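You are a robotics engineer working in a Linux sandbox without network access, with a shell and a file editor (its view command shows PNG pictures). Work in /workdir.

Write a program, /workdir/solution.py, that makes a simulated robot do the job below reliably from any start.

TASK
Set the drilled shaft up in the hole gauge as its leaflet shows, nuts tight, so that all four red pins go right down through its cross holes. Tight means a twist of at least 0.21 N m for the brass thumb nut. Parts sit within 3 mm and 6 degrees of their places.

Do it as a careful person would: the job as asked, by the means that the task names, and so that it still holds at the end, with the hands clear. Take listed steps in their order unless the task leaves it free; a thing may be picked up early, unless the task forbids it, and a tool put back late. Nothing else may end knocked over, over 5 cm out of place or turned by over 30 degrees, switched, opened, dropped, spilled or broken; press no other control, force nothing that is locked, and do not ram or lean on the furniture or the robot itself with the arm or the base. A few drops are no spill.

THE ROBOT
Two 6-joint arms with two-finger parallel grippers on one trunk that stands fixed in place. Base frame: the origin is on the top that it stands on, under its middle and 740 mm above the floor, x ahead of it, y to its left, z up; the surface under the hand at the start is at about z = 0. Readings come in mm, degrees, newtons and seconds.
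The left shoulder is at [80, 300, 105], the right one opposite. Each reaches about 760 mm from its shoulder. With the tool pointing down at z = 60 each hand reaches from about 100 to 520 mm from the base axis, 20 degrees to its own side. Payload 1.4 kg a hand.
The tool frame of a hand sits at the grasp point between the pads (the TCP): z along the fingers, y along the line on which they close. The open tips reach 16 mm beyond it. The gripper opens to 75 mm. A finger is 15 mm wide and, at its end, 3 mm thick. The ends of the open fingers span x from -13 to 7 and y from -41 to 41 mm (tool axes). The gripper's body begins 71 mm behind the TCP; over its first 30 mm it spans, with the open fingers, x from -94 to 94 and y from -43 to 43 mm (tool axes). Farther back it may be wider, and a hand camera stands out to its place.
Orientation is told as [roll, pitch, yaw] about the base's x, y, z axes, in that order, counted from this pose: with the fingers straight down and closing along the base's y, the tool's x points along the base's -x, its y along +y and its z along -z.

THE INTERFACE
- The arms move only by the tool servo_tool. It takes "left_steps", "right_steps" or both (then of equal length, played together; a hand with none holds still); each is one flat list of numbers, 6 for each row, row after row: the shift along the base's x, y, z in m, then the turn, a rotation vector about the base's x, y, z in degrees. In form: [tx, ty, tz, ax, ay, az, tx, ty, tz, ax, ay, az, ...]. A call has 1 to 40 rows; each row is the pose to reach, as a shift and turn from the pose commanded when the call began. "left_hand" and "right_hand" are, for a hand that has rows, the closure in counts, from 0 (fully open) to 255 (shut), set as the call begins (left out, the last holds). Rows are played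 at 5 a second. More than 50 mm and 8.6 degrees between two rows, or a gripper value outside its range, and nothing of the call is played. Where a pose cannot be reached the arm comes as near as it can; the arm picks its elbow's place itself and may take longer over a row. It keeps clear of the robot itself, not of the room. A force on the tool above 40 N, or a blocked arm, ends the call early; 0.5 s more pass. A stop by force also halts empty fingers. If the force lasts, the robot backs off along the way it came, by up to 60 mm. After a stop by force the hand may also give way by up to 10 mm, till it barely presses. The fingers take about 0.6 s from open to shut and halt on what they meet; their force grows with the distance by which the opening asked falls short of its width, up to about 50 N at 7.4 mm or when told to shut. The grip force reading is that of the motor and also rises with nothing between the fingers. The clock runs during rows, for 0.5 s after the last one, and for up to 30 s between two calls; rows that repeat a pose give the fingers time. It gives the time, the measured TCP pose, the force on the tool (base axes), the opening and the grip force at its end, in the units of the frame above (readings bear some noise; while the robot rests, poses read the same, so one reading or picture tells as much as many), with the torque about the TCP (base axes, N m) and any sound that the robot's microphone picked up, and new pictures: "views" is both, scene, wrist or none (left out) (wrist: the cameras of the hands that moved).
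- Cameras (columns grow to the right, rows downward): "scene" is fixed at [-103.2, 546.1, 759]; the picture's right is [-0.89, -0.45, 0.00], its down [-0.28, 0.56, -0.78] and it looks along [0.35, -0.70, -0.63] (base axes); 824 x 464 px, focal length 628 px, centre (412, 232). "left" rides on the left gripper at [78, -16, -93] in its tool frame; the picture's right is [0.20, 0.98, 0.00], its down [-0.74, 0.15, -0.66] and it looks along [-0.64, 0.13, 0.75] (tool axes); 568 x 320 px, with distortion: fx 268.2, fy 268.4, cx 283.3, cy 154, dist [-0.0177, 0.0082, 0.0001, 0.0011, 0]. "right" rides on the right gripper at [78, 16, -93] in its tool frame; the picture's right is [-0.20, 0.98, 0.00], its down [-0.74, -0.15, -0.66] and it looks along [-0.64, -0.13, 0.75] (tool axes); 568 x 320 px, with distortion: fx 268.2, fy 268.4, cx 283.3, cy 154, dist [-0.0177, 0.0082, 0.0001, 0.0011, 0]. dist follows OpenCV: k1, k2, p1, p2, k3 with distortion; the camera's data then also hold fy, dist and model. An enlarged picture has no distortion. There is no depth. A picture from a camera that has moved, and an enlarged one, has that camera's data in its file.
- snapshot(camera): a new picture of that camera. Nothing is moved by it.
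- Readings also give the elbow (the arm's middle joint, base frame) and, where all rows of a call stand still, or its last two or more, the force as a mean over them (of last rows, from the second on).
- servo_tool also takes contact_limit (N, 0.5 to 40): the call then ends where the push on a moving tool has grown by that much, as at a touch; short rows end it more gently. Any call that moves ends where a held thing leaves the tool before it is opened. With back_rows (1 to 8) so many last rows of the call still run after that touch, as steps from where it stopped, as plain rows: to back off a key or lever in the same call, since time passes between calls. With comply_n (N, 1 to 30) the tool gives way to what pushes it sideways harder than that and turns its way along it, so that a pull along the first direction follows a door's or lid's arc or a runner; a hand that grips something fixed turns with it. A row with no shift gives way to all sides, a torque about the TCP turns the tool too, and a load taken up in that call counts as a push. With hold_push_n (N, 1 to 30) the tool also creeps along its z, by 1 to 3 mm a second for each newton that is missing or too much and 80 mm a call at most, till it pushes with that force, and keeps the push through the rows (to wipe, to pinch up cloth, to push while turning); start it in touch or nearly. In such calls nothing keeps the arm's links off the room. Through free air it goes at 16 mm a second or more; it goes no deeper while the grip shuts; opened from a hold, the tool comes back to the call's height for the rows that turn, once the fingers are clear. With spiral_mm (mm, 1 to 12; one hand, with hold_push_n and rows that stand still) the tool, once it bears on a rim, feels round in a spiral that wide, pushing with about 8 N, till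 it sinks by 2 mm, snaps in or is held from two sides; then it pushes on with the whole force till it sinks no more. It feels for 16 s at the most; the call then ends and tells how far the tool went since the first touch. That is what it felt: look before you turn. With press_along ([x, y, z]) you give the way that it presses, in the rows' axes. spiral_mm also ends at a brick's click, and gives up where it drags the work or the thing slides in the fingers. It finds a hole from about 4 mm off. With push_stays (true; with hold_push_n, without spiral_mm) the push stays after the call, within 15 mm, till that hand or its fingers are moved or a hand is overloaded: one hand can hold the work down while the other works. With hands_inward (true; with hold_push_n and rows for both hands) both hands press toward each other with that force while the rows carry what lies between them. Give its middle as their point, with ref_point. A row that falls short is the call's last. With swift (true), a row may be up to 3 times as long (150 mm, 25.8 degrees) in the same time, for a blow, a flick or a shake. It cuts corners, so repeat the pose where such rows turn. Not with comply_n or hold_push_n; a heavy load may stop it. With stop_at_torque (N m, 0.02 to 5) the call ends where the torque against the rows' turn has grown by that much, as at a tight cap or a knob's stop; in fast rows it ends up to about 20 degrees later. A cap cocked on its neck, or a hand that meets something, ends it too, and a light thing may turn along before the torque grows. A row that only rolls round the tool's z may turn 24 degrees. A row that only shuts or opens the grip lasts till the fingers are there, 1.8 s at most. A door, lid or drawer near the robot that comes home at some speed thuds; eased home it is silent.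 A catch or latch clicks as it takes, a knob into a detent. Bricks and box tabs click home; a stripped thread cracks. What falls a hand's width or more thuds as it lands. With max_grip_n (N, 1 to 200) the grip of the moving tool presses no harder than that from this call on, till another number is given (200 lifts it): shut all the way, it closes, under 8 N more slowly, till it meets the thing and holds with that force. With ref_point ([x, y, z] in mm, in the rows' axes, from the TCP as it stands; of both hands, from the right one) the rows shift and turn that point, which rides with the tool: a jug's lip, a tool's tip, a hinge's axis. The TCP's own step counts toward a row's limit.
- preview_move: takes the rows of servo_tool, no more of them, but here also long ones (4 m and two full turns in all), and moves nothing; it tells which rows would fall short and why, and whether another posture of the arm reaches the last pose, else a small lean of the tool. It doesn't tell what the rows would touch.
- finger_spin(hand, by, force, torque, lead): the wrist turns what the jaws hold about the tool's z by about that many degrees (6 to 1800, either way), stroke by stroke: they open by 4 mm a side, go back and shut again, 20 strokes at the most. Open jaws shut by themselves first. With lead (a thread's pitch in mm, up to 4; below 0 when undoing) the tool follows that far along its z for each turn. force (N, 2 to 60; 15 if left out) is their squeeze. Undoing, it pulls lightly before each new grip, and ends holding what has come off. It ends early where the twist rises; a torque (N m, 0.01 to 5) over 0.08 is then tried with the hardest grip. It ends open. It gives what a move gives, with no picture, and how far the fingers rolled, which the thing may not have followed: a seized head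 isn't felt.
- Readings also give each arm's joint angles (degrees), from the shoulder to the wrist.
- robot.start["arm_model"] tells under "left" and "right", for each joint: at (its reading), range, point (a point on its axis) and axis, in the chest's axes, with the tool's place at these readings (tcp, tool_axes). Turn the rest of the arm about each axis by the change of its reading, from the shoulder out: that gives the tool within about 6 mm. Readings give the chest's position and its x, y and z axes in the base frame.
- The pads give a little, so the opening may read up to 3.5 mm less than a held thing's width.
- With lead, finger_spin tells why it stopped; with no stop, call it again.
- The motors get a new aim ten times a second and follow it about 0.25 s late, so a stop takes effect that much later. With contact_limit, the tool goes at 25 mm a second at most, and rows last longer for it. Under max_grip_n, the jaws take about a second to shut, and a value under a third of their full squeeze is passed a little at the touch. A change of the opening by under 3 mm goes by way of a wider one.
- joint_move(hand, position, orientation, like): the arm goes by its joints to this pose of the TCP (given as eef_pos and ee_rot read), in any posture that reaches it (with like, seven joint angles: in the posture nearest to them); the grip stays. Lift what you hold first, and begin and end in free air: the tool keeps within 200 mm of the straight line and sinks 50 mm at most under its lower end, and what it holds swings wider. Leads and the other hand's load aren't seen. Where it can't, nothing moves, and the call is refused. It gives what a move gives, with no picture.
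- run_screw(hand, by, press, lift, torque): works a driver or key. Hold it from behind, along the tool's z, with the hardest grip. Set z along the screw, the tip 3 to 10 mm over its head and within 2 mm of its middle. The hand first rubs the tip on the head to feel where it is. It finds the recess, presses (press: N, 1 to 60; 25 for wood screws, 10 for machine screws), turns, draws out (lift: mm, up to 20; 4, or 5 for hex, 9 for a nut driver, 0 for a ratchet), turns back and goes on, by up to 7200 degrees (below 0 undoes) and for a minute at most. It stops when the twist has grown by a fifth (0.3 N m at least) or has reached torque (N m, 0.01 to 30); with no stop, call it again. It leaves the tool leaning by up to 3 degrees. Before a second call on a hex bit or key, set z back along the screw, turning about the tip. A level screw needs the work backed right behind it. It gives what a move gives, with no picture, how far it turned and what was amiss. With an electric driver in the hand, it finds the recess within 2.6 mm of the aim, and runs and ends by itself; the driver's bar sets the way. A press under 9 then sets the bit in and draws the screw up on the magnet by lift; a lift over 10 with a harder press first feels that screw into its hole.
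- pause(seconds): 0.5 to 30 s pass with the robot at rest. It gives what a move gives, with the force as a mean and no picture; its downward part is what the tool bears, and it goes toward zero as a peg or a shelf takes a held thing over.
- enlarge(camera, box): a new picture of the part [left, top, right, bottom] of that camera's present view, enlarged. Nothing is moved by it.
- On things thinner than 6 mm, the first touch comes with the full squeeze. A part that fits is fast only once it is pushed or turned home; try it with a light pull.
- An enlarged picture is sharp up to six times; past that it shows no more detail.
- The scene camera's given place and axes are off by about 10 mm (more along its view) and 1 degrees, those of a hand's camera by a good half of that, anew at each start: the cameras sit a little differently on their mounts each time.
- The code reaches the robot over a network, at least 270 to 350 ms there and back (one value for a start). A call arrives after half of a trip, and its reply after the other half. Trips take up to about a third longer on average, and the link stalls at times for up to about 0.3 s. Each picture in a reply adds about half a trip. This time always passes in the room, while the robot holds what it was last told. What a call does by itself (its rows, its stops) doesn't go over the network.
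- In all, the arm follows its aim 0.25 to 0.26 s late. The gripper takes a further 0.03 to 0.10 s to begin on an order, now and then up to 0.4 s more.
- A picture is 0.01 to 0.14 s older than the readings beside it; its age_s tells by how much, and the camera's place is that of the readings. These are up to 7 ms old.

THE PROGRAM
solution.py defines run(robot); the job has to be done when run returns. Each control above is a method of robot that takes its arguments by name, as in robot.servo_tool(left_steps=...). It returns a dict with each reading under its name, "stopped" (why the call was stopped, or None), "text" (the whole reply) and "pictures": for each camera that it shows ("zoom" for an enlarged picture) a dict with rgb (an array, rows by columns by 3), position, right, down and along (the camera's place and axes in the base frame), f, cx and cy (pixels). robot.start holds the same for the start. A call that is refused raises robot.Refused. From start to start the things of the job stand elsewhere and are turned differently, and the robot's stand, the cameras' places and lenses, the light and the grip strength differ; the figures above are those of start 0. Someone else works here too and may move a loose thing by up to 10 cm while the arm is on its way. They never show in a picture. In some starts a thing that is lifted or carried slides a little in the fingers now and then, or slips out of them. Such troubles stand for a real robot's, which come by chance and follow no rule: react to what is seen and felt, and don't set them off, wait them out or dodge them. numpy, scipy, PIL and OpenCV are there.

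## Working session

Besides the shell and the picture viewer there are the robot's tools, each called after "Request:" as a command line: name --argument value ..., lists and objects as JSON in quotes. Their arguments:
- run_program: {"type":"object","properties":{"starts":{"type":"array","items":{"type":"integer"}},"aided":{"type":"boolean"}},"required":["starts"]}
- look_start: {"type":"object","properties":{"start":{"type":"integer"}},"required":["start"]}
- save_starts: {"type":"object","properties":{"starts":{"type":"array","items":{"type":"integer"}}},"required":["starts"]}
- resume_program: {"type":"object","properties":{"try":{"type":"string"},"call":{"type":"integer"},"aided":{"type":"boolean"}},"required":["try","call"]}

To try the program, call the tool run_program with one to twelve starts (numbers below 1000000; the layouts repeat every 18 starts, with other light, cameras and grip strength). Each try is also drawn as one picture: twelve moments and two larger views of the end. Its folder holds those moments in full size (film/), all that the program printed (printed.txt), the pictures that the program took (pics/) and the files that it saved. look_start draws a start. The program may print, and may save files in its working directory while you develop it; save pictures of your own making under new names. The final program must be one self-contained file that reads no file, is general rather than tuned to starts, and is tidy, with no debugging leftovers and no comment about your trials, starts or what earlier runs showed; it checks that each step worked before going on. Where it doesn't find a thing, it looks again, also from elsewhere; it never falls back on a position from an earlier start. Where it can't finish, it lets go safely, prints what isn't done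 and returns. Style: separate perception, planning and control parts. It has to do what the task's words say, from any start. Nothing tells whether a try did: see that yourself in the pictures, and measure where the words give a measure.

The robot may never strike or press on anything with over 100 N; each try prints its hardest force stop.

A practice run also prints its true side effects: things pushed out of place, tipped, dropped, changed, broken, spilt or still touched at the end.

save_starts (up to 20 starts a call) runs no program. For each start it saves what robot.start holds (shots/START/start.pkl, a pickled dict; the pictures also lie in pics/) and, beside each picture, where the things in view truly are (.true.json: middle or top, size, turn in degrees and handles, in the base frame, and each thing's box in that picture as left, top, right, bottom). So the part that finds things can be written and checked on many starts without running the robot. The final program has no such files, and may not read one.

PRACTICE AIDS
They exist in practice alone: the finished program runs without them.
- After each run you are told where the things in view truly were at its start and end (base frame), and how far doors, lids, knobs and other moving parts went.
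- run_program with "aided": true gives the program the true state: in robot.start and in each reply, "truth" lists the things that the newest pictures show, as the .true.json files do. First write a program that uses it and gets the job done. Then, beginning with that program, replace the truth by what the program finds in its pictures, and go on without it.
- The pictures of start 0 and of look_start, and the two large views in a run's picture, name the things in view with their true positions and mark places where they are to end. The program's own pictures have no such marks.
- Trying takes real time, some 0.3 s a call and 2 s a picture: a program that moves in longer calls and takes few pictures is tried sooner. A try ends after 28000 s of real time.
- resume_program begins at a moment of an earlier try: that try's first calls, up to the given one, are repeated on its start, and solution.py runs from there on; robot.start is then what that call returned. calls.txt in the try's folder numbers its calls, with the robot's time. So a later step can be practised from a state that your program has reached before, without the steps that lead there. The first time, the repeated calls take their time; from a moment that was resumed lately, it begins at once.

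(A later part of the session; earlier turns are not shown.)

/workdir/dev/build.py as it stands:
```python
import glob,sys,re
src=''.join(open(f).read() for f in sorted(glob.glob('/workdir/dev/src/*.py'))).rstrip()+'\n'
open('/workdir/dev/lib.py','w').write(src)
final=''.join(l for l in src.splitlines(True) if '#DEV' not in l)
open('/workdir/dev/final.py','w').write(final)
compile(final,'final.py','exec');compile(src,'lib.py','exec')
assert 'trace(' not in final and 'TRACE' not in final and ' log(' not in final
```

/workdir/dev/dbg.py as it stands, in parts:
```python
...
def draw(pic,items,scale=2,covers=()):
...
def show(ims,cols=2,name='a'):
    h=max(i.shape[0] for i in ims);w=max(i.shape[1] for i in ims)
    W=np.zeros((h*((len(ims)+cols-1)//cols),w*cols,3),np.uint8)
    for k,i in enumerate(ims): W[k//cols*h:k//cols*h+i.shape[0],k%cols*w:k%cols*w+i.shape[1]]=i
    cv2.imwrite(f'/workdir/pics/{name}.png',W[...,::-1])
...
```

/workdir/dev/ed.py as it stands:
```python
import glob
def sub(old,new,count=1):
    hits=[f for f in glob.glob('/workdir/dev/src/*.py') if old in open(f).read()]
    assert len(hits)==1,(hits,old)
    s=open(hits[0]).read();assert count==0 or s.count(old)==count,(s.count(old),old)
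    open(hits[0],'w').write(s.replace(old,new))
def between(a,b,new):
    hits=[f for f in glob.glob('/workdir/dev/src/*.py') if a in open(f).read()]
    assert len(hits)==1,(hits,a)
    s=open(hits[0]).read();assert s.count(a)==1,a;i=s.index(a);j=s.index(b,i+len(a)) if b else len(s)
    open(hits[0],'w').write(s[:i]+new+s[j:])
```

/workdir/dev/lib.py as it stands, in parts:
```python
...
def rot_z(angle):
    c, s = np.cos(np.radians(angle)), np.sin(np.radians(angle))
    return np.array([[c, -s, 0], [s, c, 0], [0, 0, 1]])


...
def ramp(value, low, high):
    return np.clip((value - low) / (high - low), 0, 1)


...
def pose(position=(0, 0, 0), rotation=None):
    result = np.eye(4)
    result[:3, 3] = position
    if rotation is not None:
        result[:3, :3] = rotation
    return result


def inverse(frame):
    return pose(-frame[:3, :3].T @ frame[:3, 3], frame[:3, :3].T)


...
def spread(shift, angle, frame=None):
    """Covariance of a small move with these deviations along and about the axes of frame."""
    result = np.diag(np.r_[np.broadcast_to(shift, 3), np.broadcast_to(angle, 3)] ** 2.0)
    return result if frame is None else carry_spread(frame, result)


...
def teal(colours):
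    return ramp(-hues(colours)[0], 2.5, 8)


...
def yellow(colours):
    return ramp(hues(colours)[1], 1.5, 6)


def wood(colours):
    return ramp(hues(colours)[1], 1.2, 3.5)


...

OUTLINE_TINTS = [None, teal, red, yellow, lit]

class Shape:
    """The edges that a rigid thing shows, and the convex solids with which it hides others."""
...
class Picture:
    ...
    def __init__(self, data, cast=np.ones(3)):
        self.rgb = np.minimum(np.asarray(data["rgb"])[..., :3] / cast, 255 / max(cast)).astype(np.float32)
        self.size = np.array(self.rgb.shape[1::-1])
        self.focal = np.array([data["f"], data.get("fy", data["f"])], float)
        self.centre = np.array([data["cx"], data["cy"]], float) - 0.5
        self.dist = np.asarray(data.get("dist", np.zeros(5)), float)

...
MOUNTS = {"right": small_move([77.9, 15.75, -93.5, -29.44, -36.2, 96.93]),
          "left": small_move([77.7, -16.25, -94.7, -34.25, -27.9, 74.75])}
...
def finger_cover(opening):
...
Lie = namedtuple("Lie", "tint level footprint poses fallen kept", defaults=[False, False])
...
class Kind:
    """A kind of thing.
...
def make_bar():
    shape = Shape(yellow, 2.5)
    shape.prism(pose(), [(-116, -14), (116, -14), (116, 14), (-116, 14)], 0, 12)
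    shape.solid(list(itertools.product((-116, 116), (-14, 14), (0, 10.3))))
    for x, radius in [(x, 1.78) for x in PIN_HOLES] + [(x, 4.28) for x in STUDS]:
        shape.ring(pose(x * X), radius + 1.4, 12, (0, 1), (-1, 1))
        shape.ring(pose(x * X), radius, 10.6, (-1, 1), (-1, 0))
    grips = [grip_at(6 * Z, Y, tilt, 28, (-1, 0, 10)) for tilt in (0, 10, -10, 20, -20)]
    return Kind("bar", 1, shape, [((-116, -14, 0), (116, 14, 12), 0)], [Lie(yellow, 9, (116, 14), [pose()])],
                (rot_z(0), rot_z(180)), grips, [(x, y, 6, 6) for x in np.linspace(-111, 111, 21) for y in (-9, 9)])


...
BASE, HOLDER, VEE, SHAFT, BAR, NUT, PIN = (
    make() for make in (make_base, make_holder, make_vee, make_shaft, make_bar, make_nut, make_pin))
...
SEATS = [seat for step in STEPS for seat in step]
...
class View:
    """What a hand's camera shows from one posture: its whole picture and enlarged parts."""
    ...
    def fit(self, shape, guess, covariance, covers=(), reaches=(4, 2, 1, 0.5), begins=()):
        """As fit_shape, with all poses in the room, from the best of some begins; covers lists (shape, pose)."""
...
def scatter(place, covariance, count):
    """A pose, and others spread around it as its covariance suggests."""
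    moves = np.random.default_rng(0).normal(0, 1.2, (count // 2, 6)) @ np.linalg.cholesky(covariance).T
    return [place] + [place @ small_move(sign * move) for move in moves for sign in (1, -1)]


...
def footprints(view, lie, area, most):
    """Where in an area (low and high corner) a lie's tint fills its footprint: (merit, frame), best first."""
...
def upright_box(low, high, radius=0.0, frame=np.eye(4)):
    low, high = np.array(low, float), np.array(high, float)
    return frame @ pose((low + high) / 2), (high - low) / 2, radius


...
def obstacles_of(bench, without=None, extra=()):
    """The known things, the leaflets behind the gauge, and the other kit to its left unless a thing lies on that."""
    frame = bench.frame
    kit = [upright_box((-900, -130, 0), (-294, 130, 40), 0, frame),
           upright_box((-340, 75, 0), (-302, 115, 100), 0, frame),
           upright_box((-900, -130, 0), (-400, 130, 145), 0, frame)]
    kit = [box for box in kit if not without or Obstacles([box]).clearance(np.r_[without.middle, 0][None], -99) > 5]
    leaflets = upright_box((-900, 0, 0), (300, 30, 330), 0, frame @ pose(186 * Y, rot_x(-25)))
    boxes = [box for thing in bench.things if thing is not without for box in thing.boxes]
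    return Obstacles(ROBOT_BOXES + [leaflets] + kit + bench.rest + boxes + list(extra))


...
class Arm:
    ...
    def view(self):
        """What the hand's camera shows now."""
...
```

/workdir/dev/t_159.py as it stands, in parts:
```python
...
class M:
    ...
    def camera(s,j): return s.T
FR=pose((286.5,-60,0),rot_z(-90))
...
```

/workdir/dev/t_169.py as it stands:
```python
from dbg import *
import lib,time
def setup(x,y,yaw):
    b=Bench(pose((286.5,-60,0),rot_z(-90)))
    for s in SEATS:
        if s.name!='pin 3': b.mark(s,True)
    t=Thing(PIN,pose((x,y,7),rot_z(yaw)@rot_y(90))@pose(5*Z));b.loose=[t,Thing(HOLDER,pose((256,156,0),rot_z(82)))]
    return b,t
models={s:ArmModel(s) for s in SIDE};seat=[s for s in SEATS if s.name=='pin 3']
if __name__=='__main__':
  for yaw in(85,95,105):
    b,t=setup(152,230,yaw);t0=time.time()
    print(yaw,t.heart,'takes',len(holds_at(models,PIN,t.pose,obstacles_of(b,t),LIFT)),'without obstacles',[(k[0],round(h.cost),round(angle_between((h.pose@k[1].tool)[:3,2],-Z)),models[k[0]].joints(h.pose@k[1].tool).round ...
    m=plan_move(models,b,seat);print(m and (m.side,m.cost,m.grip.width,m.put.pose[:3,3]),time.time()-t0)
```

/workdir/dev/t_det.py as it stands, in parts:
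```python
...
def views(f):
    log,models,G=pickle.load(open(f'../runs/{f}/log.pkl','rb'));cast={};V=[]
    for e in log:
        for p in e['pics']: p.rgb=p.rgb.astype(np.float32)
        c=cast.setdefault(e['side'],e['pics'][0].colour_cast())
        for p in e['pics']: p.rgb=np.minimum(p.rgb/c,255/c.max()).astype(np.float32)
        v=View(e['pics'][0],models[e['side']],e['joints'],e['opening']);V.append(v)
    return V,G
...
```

View /workdir/pics/a.png

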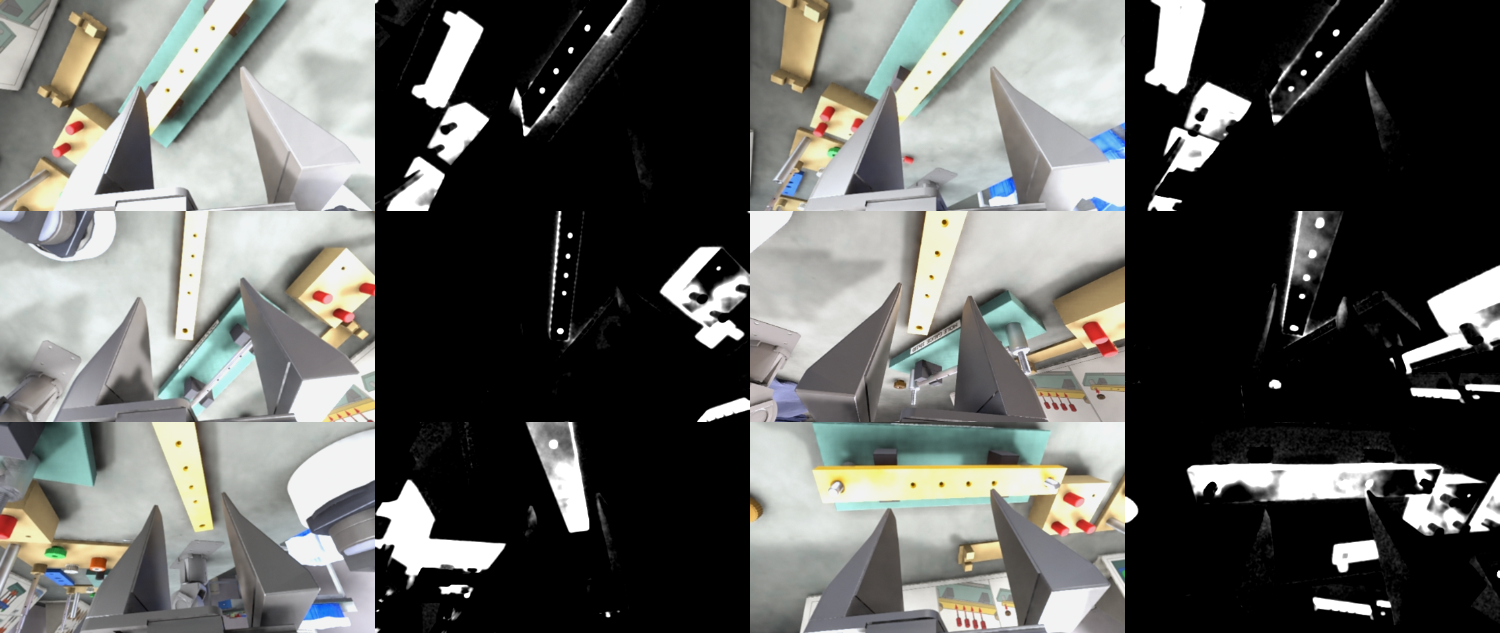

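```bash
cd /workdir/dev; nproc; cp lib.py lib_old.py; cat > tmp_ed.py <<'E'
from ed import *
sub('''def wood(colours):''','''def bleached_yellow(colours):
    """Yellow, and in part the white to which glare bleaches it."""
    return np.minimum(yellow(colours) + 0.6 * ramp(colours[..., :2].min(-1), 238, 251), 1)


def wood(colours):''')
sub("[None, teal, red, yellow, lit]","[None, teal, red, bleached_yellow, lit]")
sub("Shape(yellow, 2.5)","Shape(bleached_yellow, 2.5)")
sub('''    return Kind("bar", 1, shape, [((-116, -14, 0), (116, 14, 12), 0)], [Lie(yellow, 9, (116, 14), [pose()])],
''','''    return Kind("bar", 1, shape, [((-116, -14, 0), (116, 14, 12), 0)], [Lie(bleached_yellow, 9, (116, 14), [pose()])],
''')
sub('''[..., :3] / cast, 255 / max(cast)).astype''','''[..., :3] * (max(cast) / cast), 255).astype''')
sub("upright_box((-900, -130, 0), (-294, 130, 40), 0, frame)","upright_box((-900, -108, 0), (-294, 130, 40), 0, frame)")
E
python3 tmp_ed.py; python3 build.py; awk 'length>120' final.py
cat > t_159b.py <<'E'
import sys
if sys.argv[1]=='old':
    import lib_old;sys.modules['lib']=lib_old
from t_159 import *
out=[];ims=[]
seat=FR@SEATS[3].pose;tab=pose((159,10,0),rot_z(90))
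for n,T in(('250_right',seat),('252_right',seat),('254_right',seat),('274_left',seat),('371_right',seat),('378_left',seat),('399_left',tab),('431_right',tab),('433_right',tab)):
    V,f=view(n);c=spread(12,3);g=V.fit(BAR.shape,T,c,(),(16,8,4,2,1,.6),scatter(T,c,60));out.append('%s %.2f'%(n,g.score))
    ims.append(draw(V.pictures[0],[(BAR.shape,inverse(V.camera)@g.pose)],1))
    fp=footprints(V,BAR.lies[0]._replace(level=g.pose[2,3]+9),((0,-400),(480,380)),2);out[-1]+=str([(round(m,2),fr[:2,3].round().tolist()) for m,fr in fp])
print(sys.argv[1],*out,sep='\n');show([cv2.resize(i,None,fx=.85,fy=.85) for i in ims],3,'a' if sys.argv[1]=='new' else 'b')
E
python3 t_159b.py old > o1.txt & python3 t_159b.py new > o2.txt & python3 t_169.py | cut -c1-100 > o3.txt; wait; cat o1.txt o2.txt o3.txt
```

```text
2
old
250_right 0.36[(0.58, [474.0, -41.0]), (0.49, [336.0, 146.0])]
252_right 0.40[(0.55, [392.0, -14.0]), (0.45, [344.0, 166.0])]
254_right 0.36[(0.6, [404.0, -4.0]), (0.45, [349.0, 199.0])]
274_left 0.67[(0.61, [294.0, 49.0]), (0.44, [369.0, 112.0])]
371_right 0.74[(0.58, [276.0, -56.0]), (0.43, [334.0, 106.0])]
378_left 0.75[(0.67, [279.0, -54.0]), (0.43, [322.0, -124.0])]
399_left 0.17[(0.47, [392.0, 104.0]), (0.44, [389.0, 64.0])]
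431_right 0.14[(0.84, [149.0, 46.0]), (0.4, [319.0, 196.0])]
433_right 0.15[(0.41, [299.0, 79.0]), (0.4, [402.0, 116.0])]
new
250_right 0.69[(0.58, [476.0, -38.0]), (0.51, [332.0, 149.0])]
252_right 0.57[(0.56, [389.0, -14.0]), (0.47, [349.0, 164.0])]
254_right 0.57[(0.6, [404.0, -4.0]), (0.49, [282.0, -34.0])]
274_left 0.84[(0.65, [286.0, -51.0]), (0.54, [296.0, 72.0])]
371_right 0.83[(0.71, [279.0, -54.0]), (0.42, [284.0, -176.0])]
378_left 0.83[(0.73, [282.0, -54.0]), (0.45, [319.0, -114.0])]
399_left 0.17[(0.6, [162.0, -6.0]), (0.54, [392.0, 104.0])]
431_right 0.17[(0.92, [154.0, 36.0]), (0.44, [382.0, 379.0])]
433_right 0.14[(0.51, [154.0, 54.0]), (0.43, [379.0, 124.0])]
85 [153.31 244.94   7.  ] takes 4 without obstacles [('left', 27, 18, array([ 26., -17., 144.,  64.,
('left', np.float64(170.35119167910594), 14, array([155.  ,  26.34,   7.  ])) 12.145642280578613
95 [150.69 244.94   7.  ] takes 1 without obstacles [('left', 27, 18, array([ 23., -19., 146.,  62.,
('left', np.float64(269.78590737447837), 14, array([155.  ,  26.34,   7.  ])) 12.13106632232666
105 [148.12 244.49   7.  ] takes 1 without obstacles [('left', 54, 18, array([ 21., -21., 147.,  61.
('left', np.float64(277.7668277138542), 14, array([155.  ,  26.34,   7.  ])) 11.027961730957031
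```

View /workdir/pics/a.png

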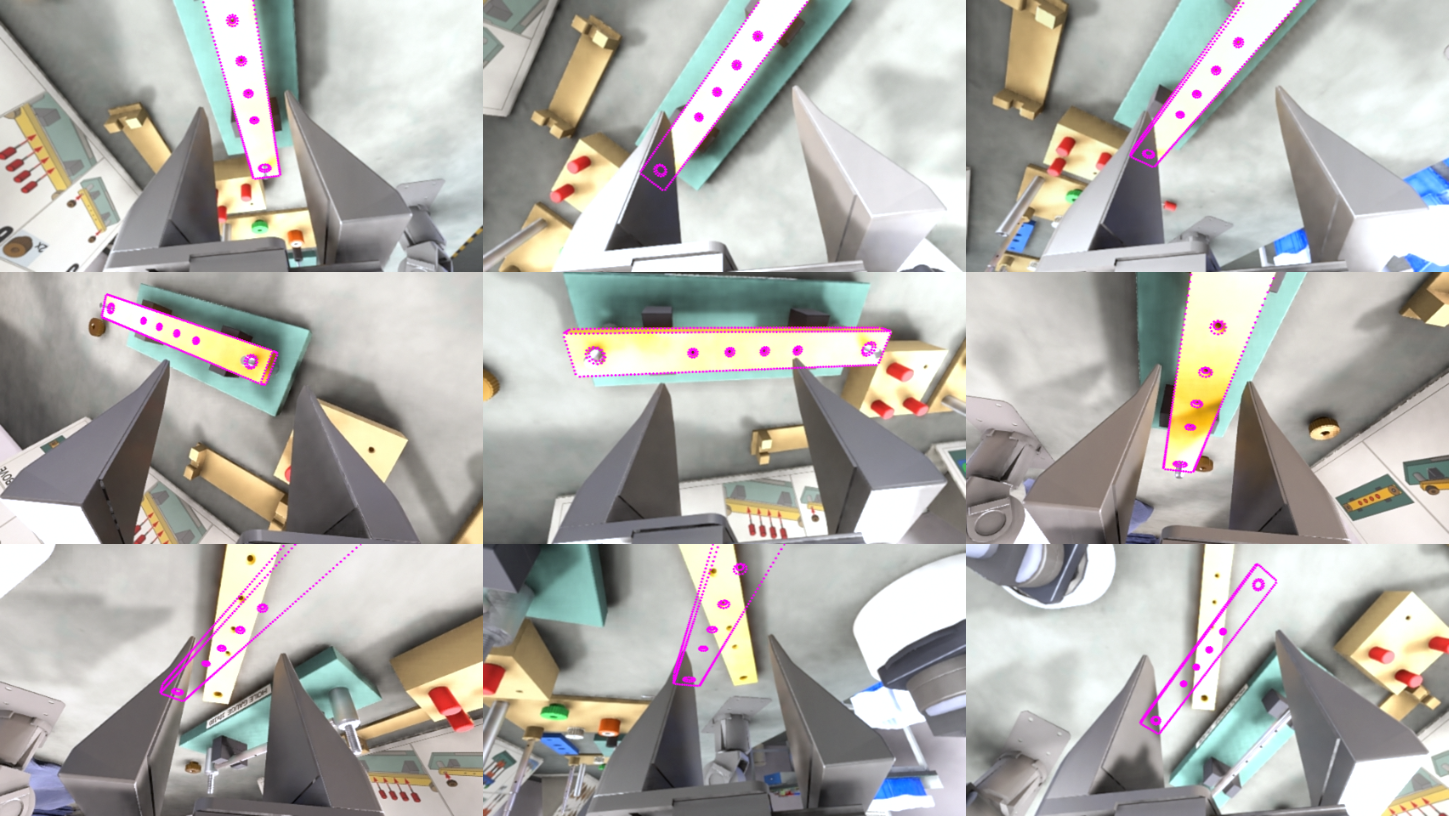

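```bash
cd /workdir/dev; cat > t_159c.py <<'E'
from t_159 import *
import copy
seat=FR@SEATS[3].pose
def variant(w,tl,lo=238,hi=251):
    return lambda c: np.minimum(yellow(c)*(1-tl*teal(c))+w*ramp(c[...,:2].min(-1),lo,hi),1)
VS={'old':variant(0,0),'.6':variant(.6,0),'.6t':variant(.6,1),'.8':variant(.8,0),'.8t':variant(.8,1),'1t':variant(1,1),'.8t230':variant(.8,1,228,248)}
cases=[]
for n in('250_right','252_right','254_right','274_left','371_right','378_left','389_left','393_left','399_left','431_right','433_right'):
    V,f=view(n);T=seat
    if n>'398':
        T=footprints(V,BAR.lies[0],((0,-400),(240,380)),1)[0][1]
    elif n>'380': T=V.camera@inverse(MOUNTS['left'])@inverse(BAR.grips[0].tool);V.fingers=finger_cover(28)
    c=spread((25,10,10),3);g=V.fit(BAR.shape,T,c,(),(16,8,4,2,1,.6),scatter(T,c,60));cases.append((n,V,g.pose))
print([c[0] for c in cases])
for k,f in VS.items():
    lib.OUTLINE_TINTS[3]=f;print('%7s'%k,*['%.2f'%V.fit(BAR.shape,T,spread(2,1),(),(2,1,.6)).score for n,V,T in cases])
old=[]
for fn in sorted(glob.glob('/workdir/runs/03[3489]_*/views.pkl')):
    with open(fn,'rb') as F:
        got=[]
        while 1:
            try: d=pickle.load(F)
            except Exception: break
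            if d['kind']=='bar' and d['score']>.6: got.append(d)
    for d in got[::4]:
        ps=[]
        for q in d['pics']: q.rgb=cv2.imdecode(q.rgb,1).astype(np.float32);ps.append(q)
        top=max(238,min(255,max(np.percentile(q.rgb,99.7) for q in ps)))
        for q in ps: q.rgb=np.minimum(q.rgb*(255/top if top>238 else 1.03),255).astype(np.float32)
        V=View(ps[0],d['model'],d['joints'],d['opening'],None);V.pictures=ps;old.append((V,d['pose']))
S={}
for k,f in VS.items():
    lib.OUTLINE_TINTS[3]=f;fits=[V.fit(BAR.shape,T,spread(2,1),(),(2,1,.6)) for V,T in old];S[k]=np.array([x.score for x in fits])
    print('%7s'%k,len(old),np.percentile(S[k],[0,2,10,50]),'change',np.percentile(S[k]-S['old'],[0,2,50,98,100]))
E
time python3 t_159c.py
```

```text
['250_right', '252_right', '254_right', '274_left', '371_right', '378_left', '389_left', '393_left', '399_left', '431_right', '433_right']
    old 0.36 0.26 0.37 0.67 0.74 0.76 0.73 0.65 0.40 0.78 0.27
     .6 0.69 0.57 0.57 0.84 0.83 0.83 0.81 0.87 0.66 0.79 0.61
    .6t 0.71 0.63 0.64 0.84 0.83 0.83 0.81 0.87 0.66 0.79 0.61
     .8 0.74 0.63 0.65 0.85 0.83 0.84 0.82 0.88 0.72 0.79 0.68
    .8t 0.74 0.64 0.72 0.85 0.83 0.84 0.82 0.88 0.72 0.79 0.68
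     1t 0.78 0.69 0.77 0.87 0.84 0.86 0.82 0.88 0.80 0.79 0.78
 .8t230 0.74 0.64 0.74 0.85 0.83 0.84 0.83 0.88 0.72 0.79 0.68
    old 155 [0.34 0.63 0.73 0.86] change [0. 0. 0. 0. 0.]
     .6 155 [0.34 0.7  0.77 0.87] change [-0.02  0.    0.    0.13  0.18]
    .6t 155 [0.34 0.7  0.77 0.87] change [-0.02 -0.    0.    0.13  0.18]
     .8 155 [0.34 0.7  0.77 0.87] change [-0.03 -0.    0.    0.13  0.19]
    .8t 155 [0.34 0.7  0.77 0.87] change [-0.02 -0.    0.    0.13  0.19]
     1t 155 [0.34 0.7  0.77 0.87] change [-0.02 -0.    0.    0.15  0.19]
 .8t230 155 [0.34 0.7  0.77 0.87] change [-0.02 -0.    0.    0.13  0.19]
real	0m38.314s
user	0m35.801s
sys	0m1.209s
```

```bash
cd /workdir/dev; cat > tmp_ed.py <<'E'
from ed import *
between('def bleached_yellow(colours):','def wood(colours):','''def bleached_yellow(colours):
    """Yellow, or the white to which glare bleaches it."""
    return np.minimum(yellow(colours) * (1 - teal(colours)) + ramp(colours[..., :2].min(-1), 238, 251), 1)


''')
E
python3 tmp_ed.py; python3 build.py; cp -r src src_044; cp final.py final_044.py; cp final.py ../solution.py; cd ..; diff dev/final_041.py solution.py; grep -nE "trace\(|DEV|open\(|pickle" solution.py; awk 'length>120' solution.py | wc -l; python3 -c "import solution"
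```

```text
200a201,205
> def bleached_yellow(colours):
>     """Yellow, or the white to which glare bleaches it."""
>     return np.minimum(yellow(colours) * (1 - teal(colours)) + ramp(colours[..., :2].min(-1), 238, 251), 1)
> 
> 
228c233
< OUTLINE_TINTS = [None, teal, red, yellow, lit]
---
> OUTLINE_TINTS = [None, teal, red, bleached_yellow, lit]
351c356
<         self.rgb = np.minimum(np.asarray(data["rgb"])[..., :3] / cast, 255 / max(cast)).astype(np.float32)
---
>         self.rgb = np.minimum(np.asarray(data["rgb"])[..., :3] * (max(cast) / cast), 255).astype(np.float32)
788c793
<     shape = Shape(yellow, 2.5)
---
>     shape = Shape(bleached_yellow, 2.5)
795c800
<     return Kind("bar", 1, shape, [((-116, -14, 0), (116, 14, 12), 0)], [Lie(yellow, 9, (116, 14), [pose()])],
---
>     return Kind("bar", 1, shape, [((-116, -14, 0), (116, 14, 12), 0)], [Lie(bleached_yellow, 9, (116, 14), [pose()])],
1410c1415
<     kit = [upright_box((-900, -130, 0), (-294, 130, 40), 0, frame),
---
>     kit = [upright_box((-900, -108, 0), (-294, 130, 40), 0, frame),
0
```

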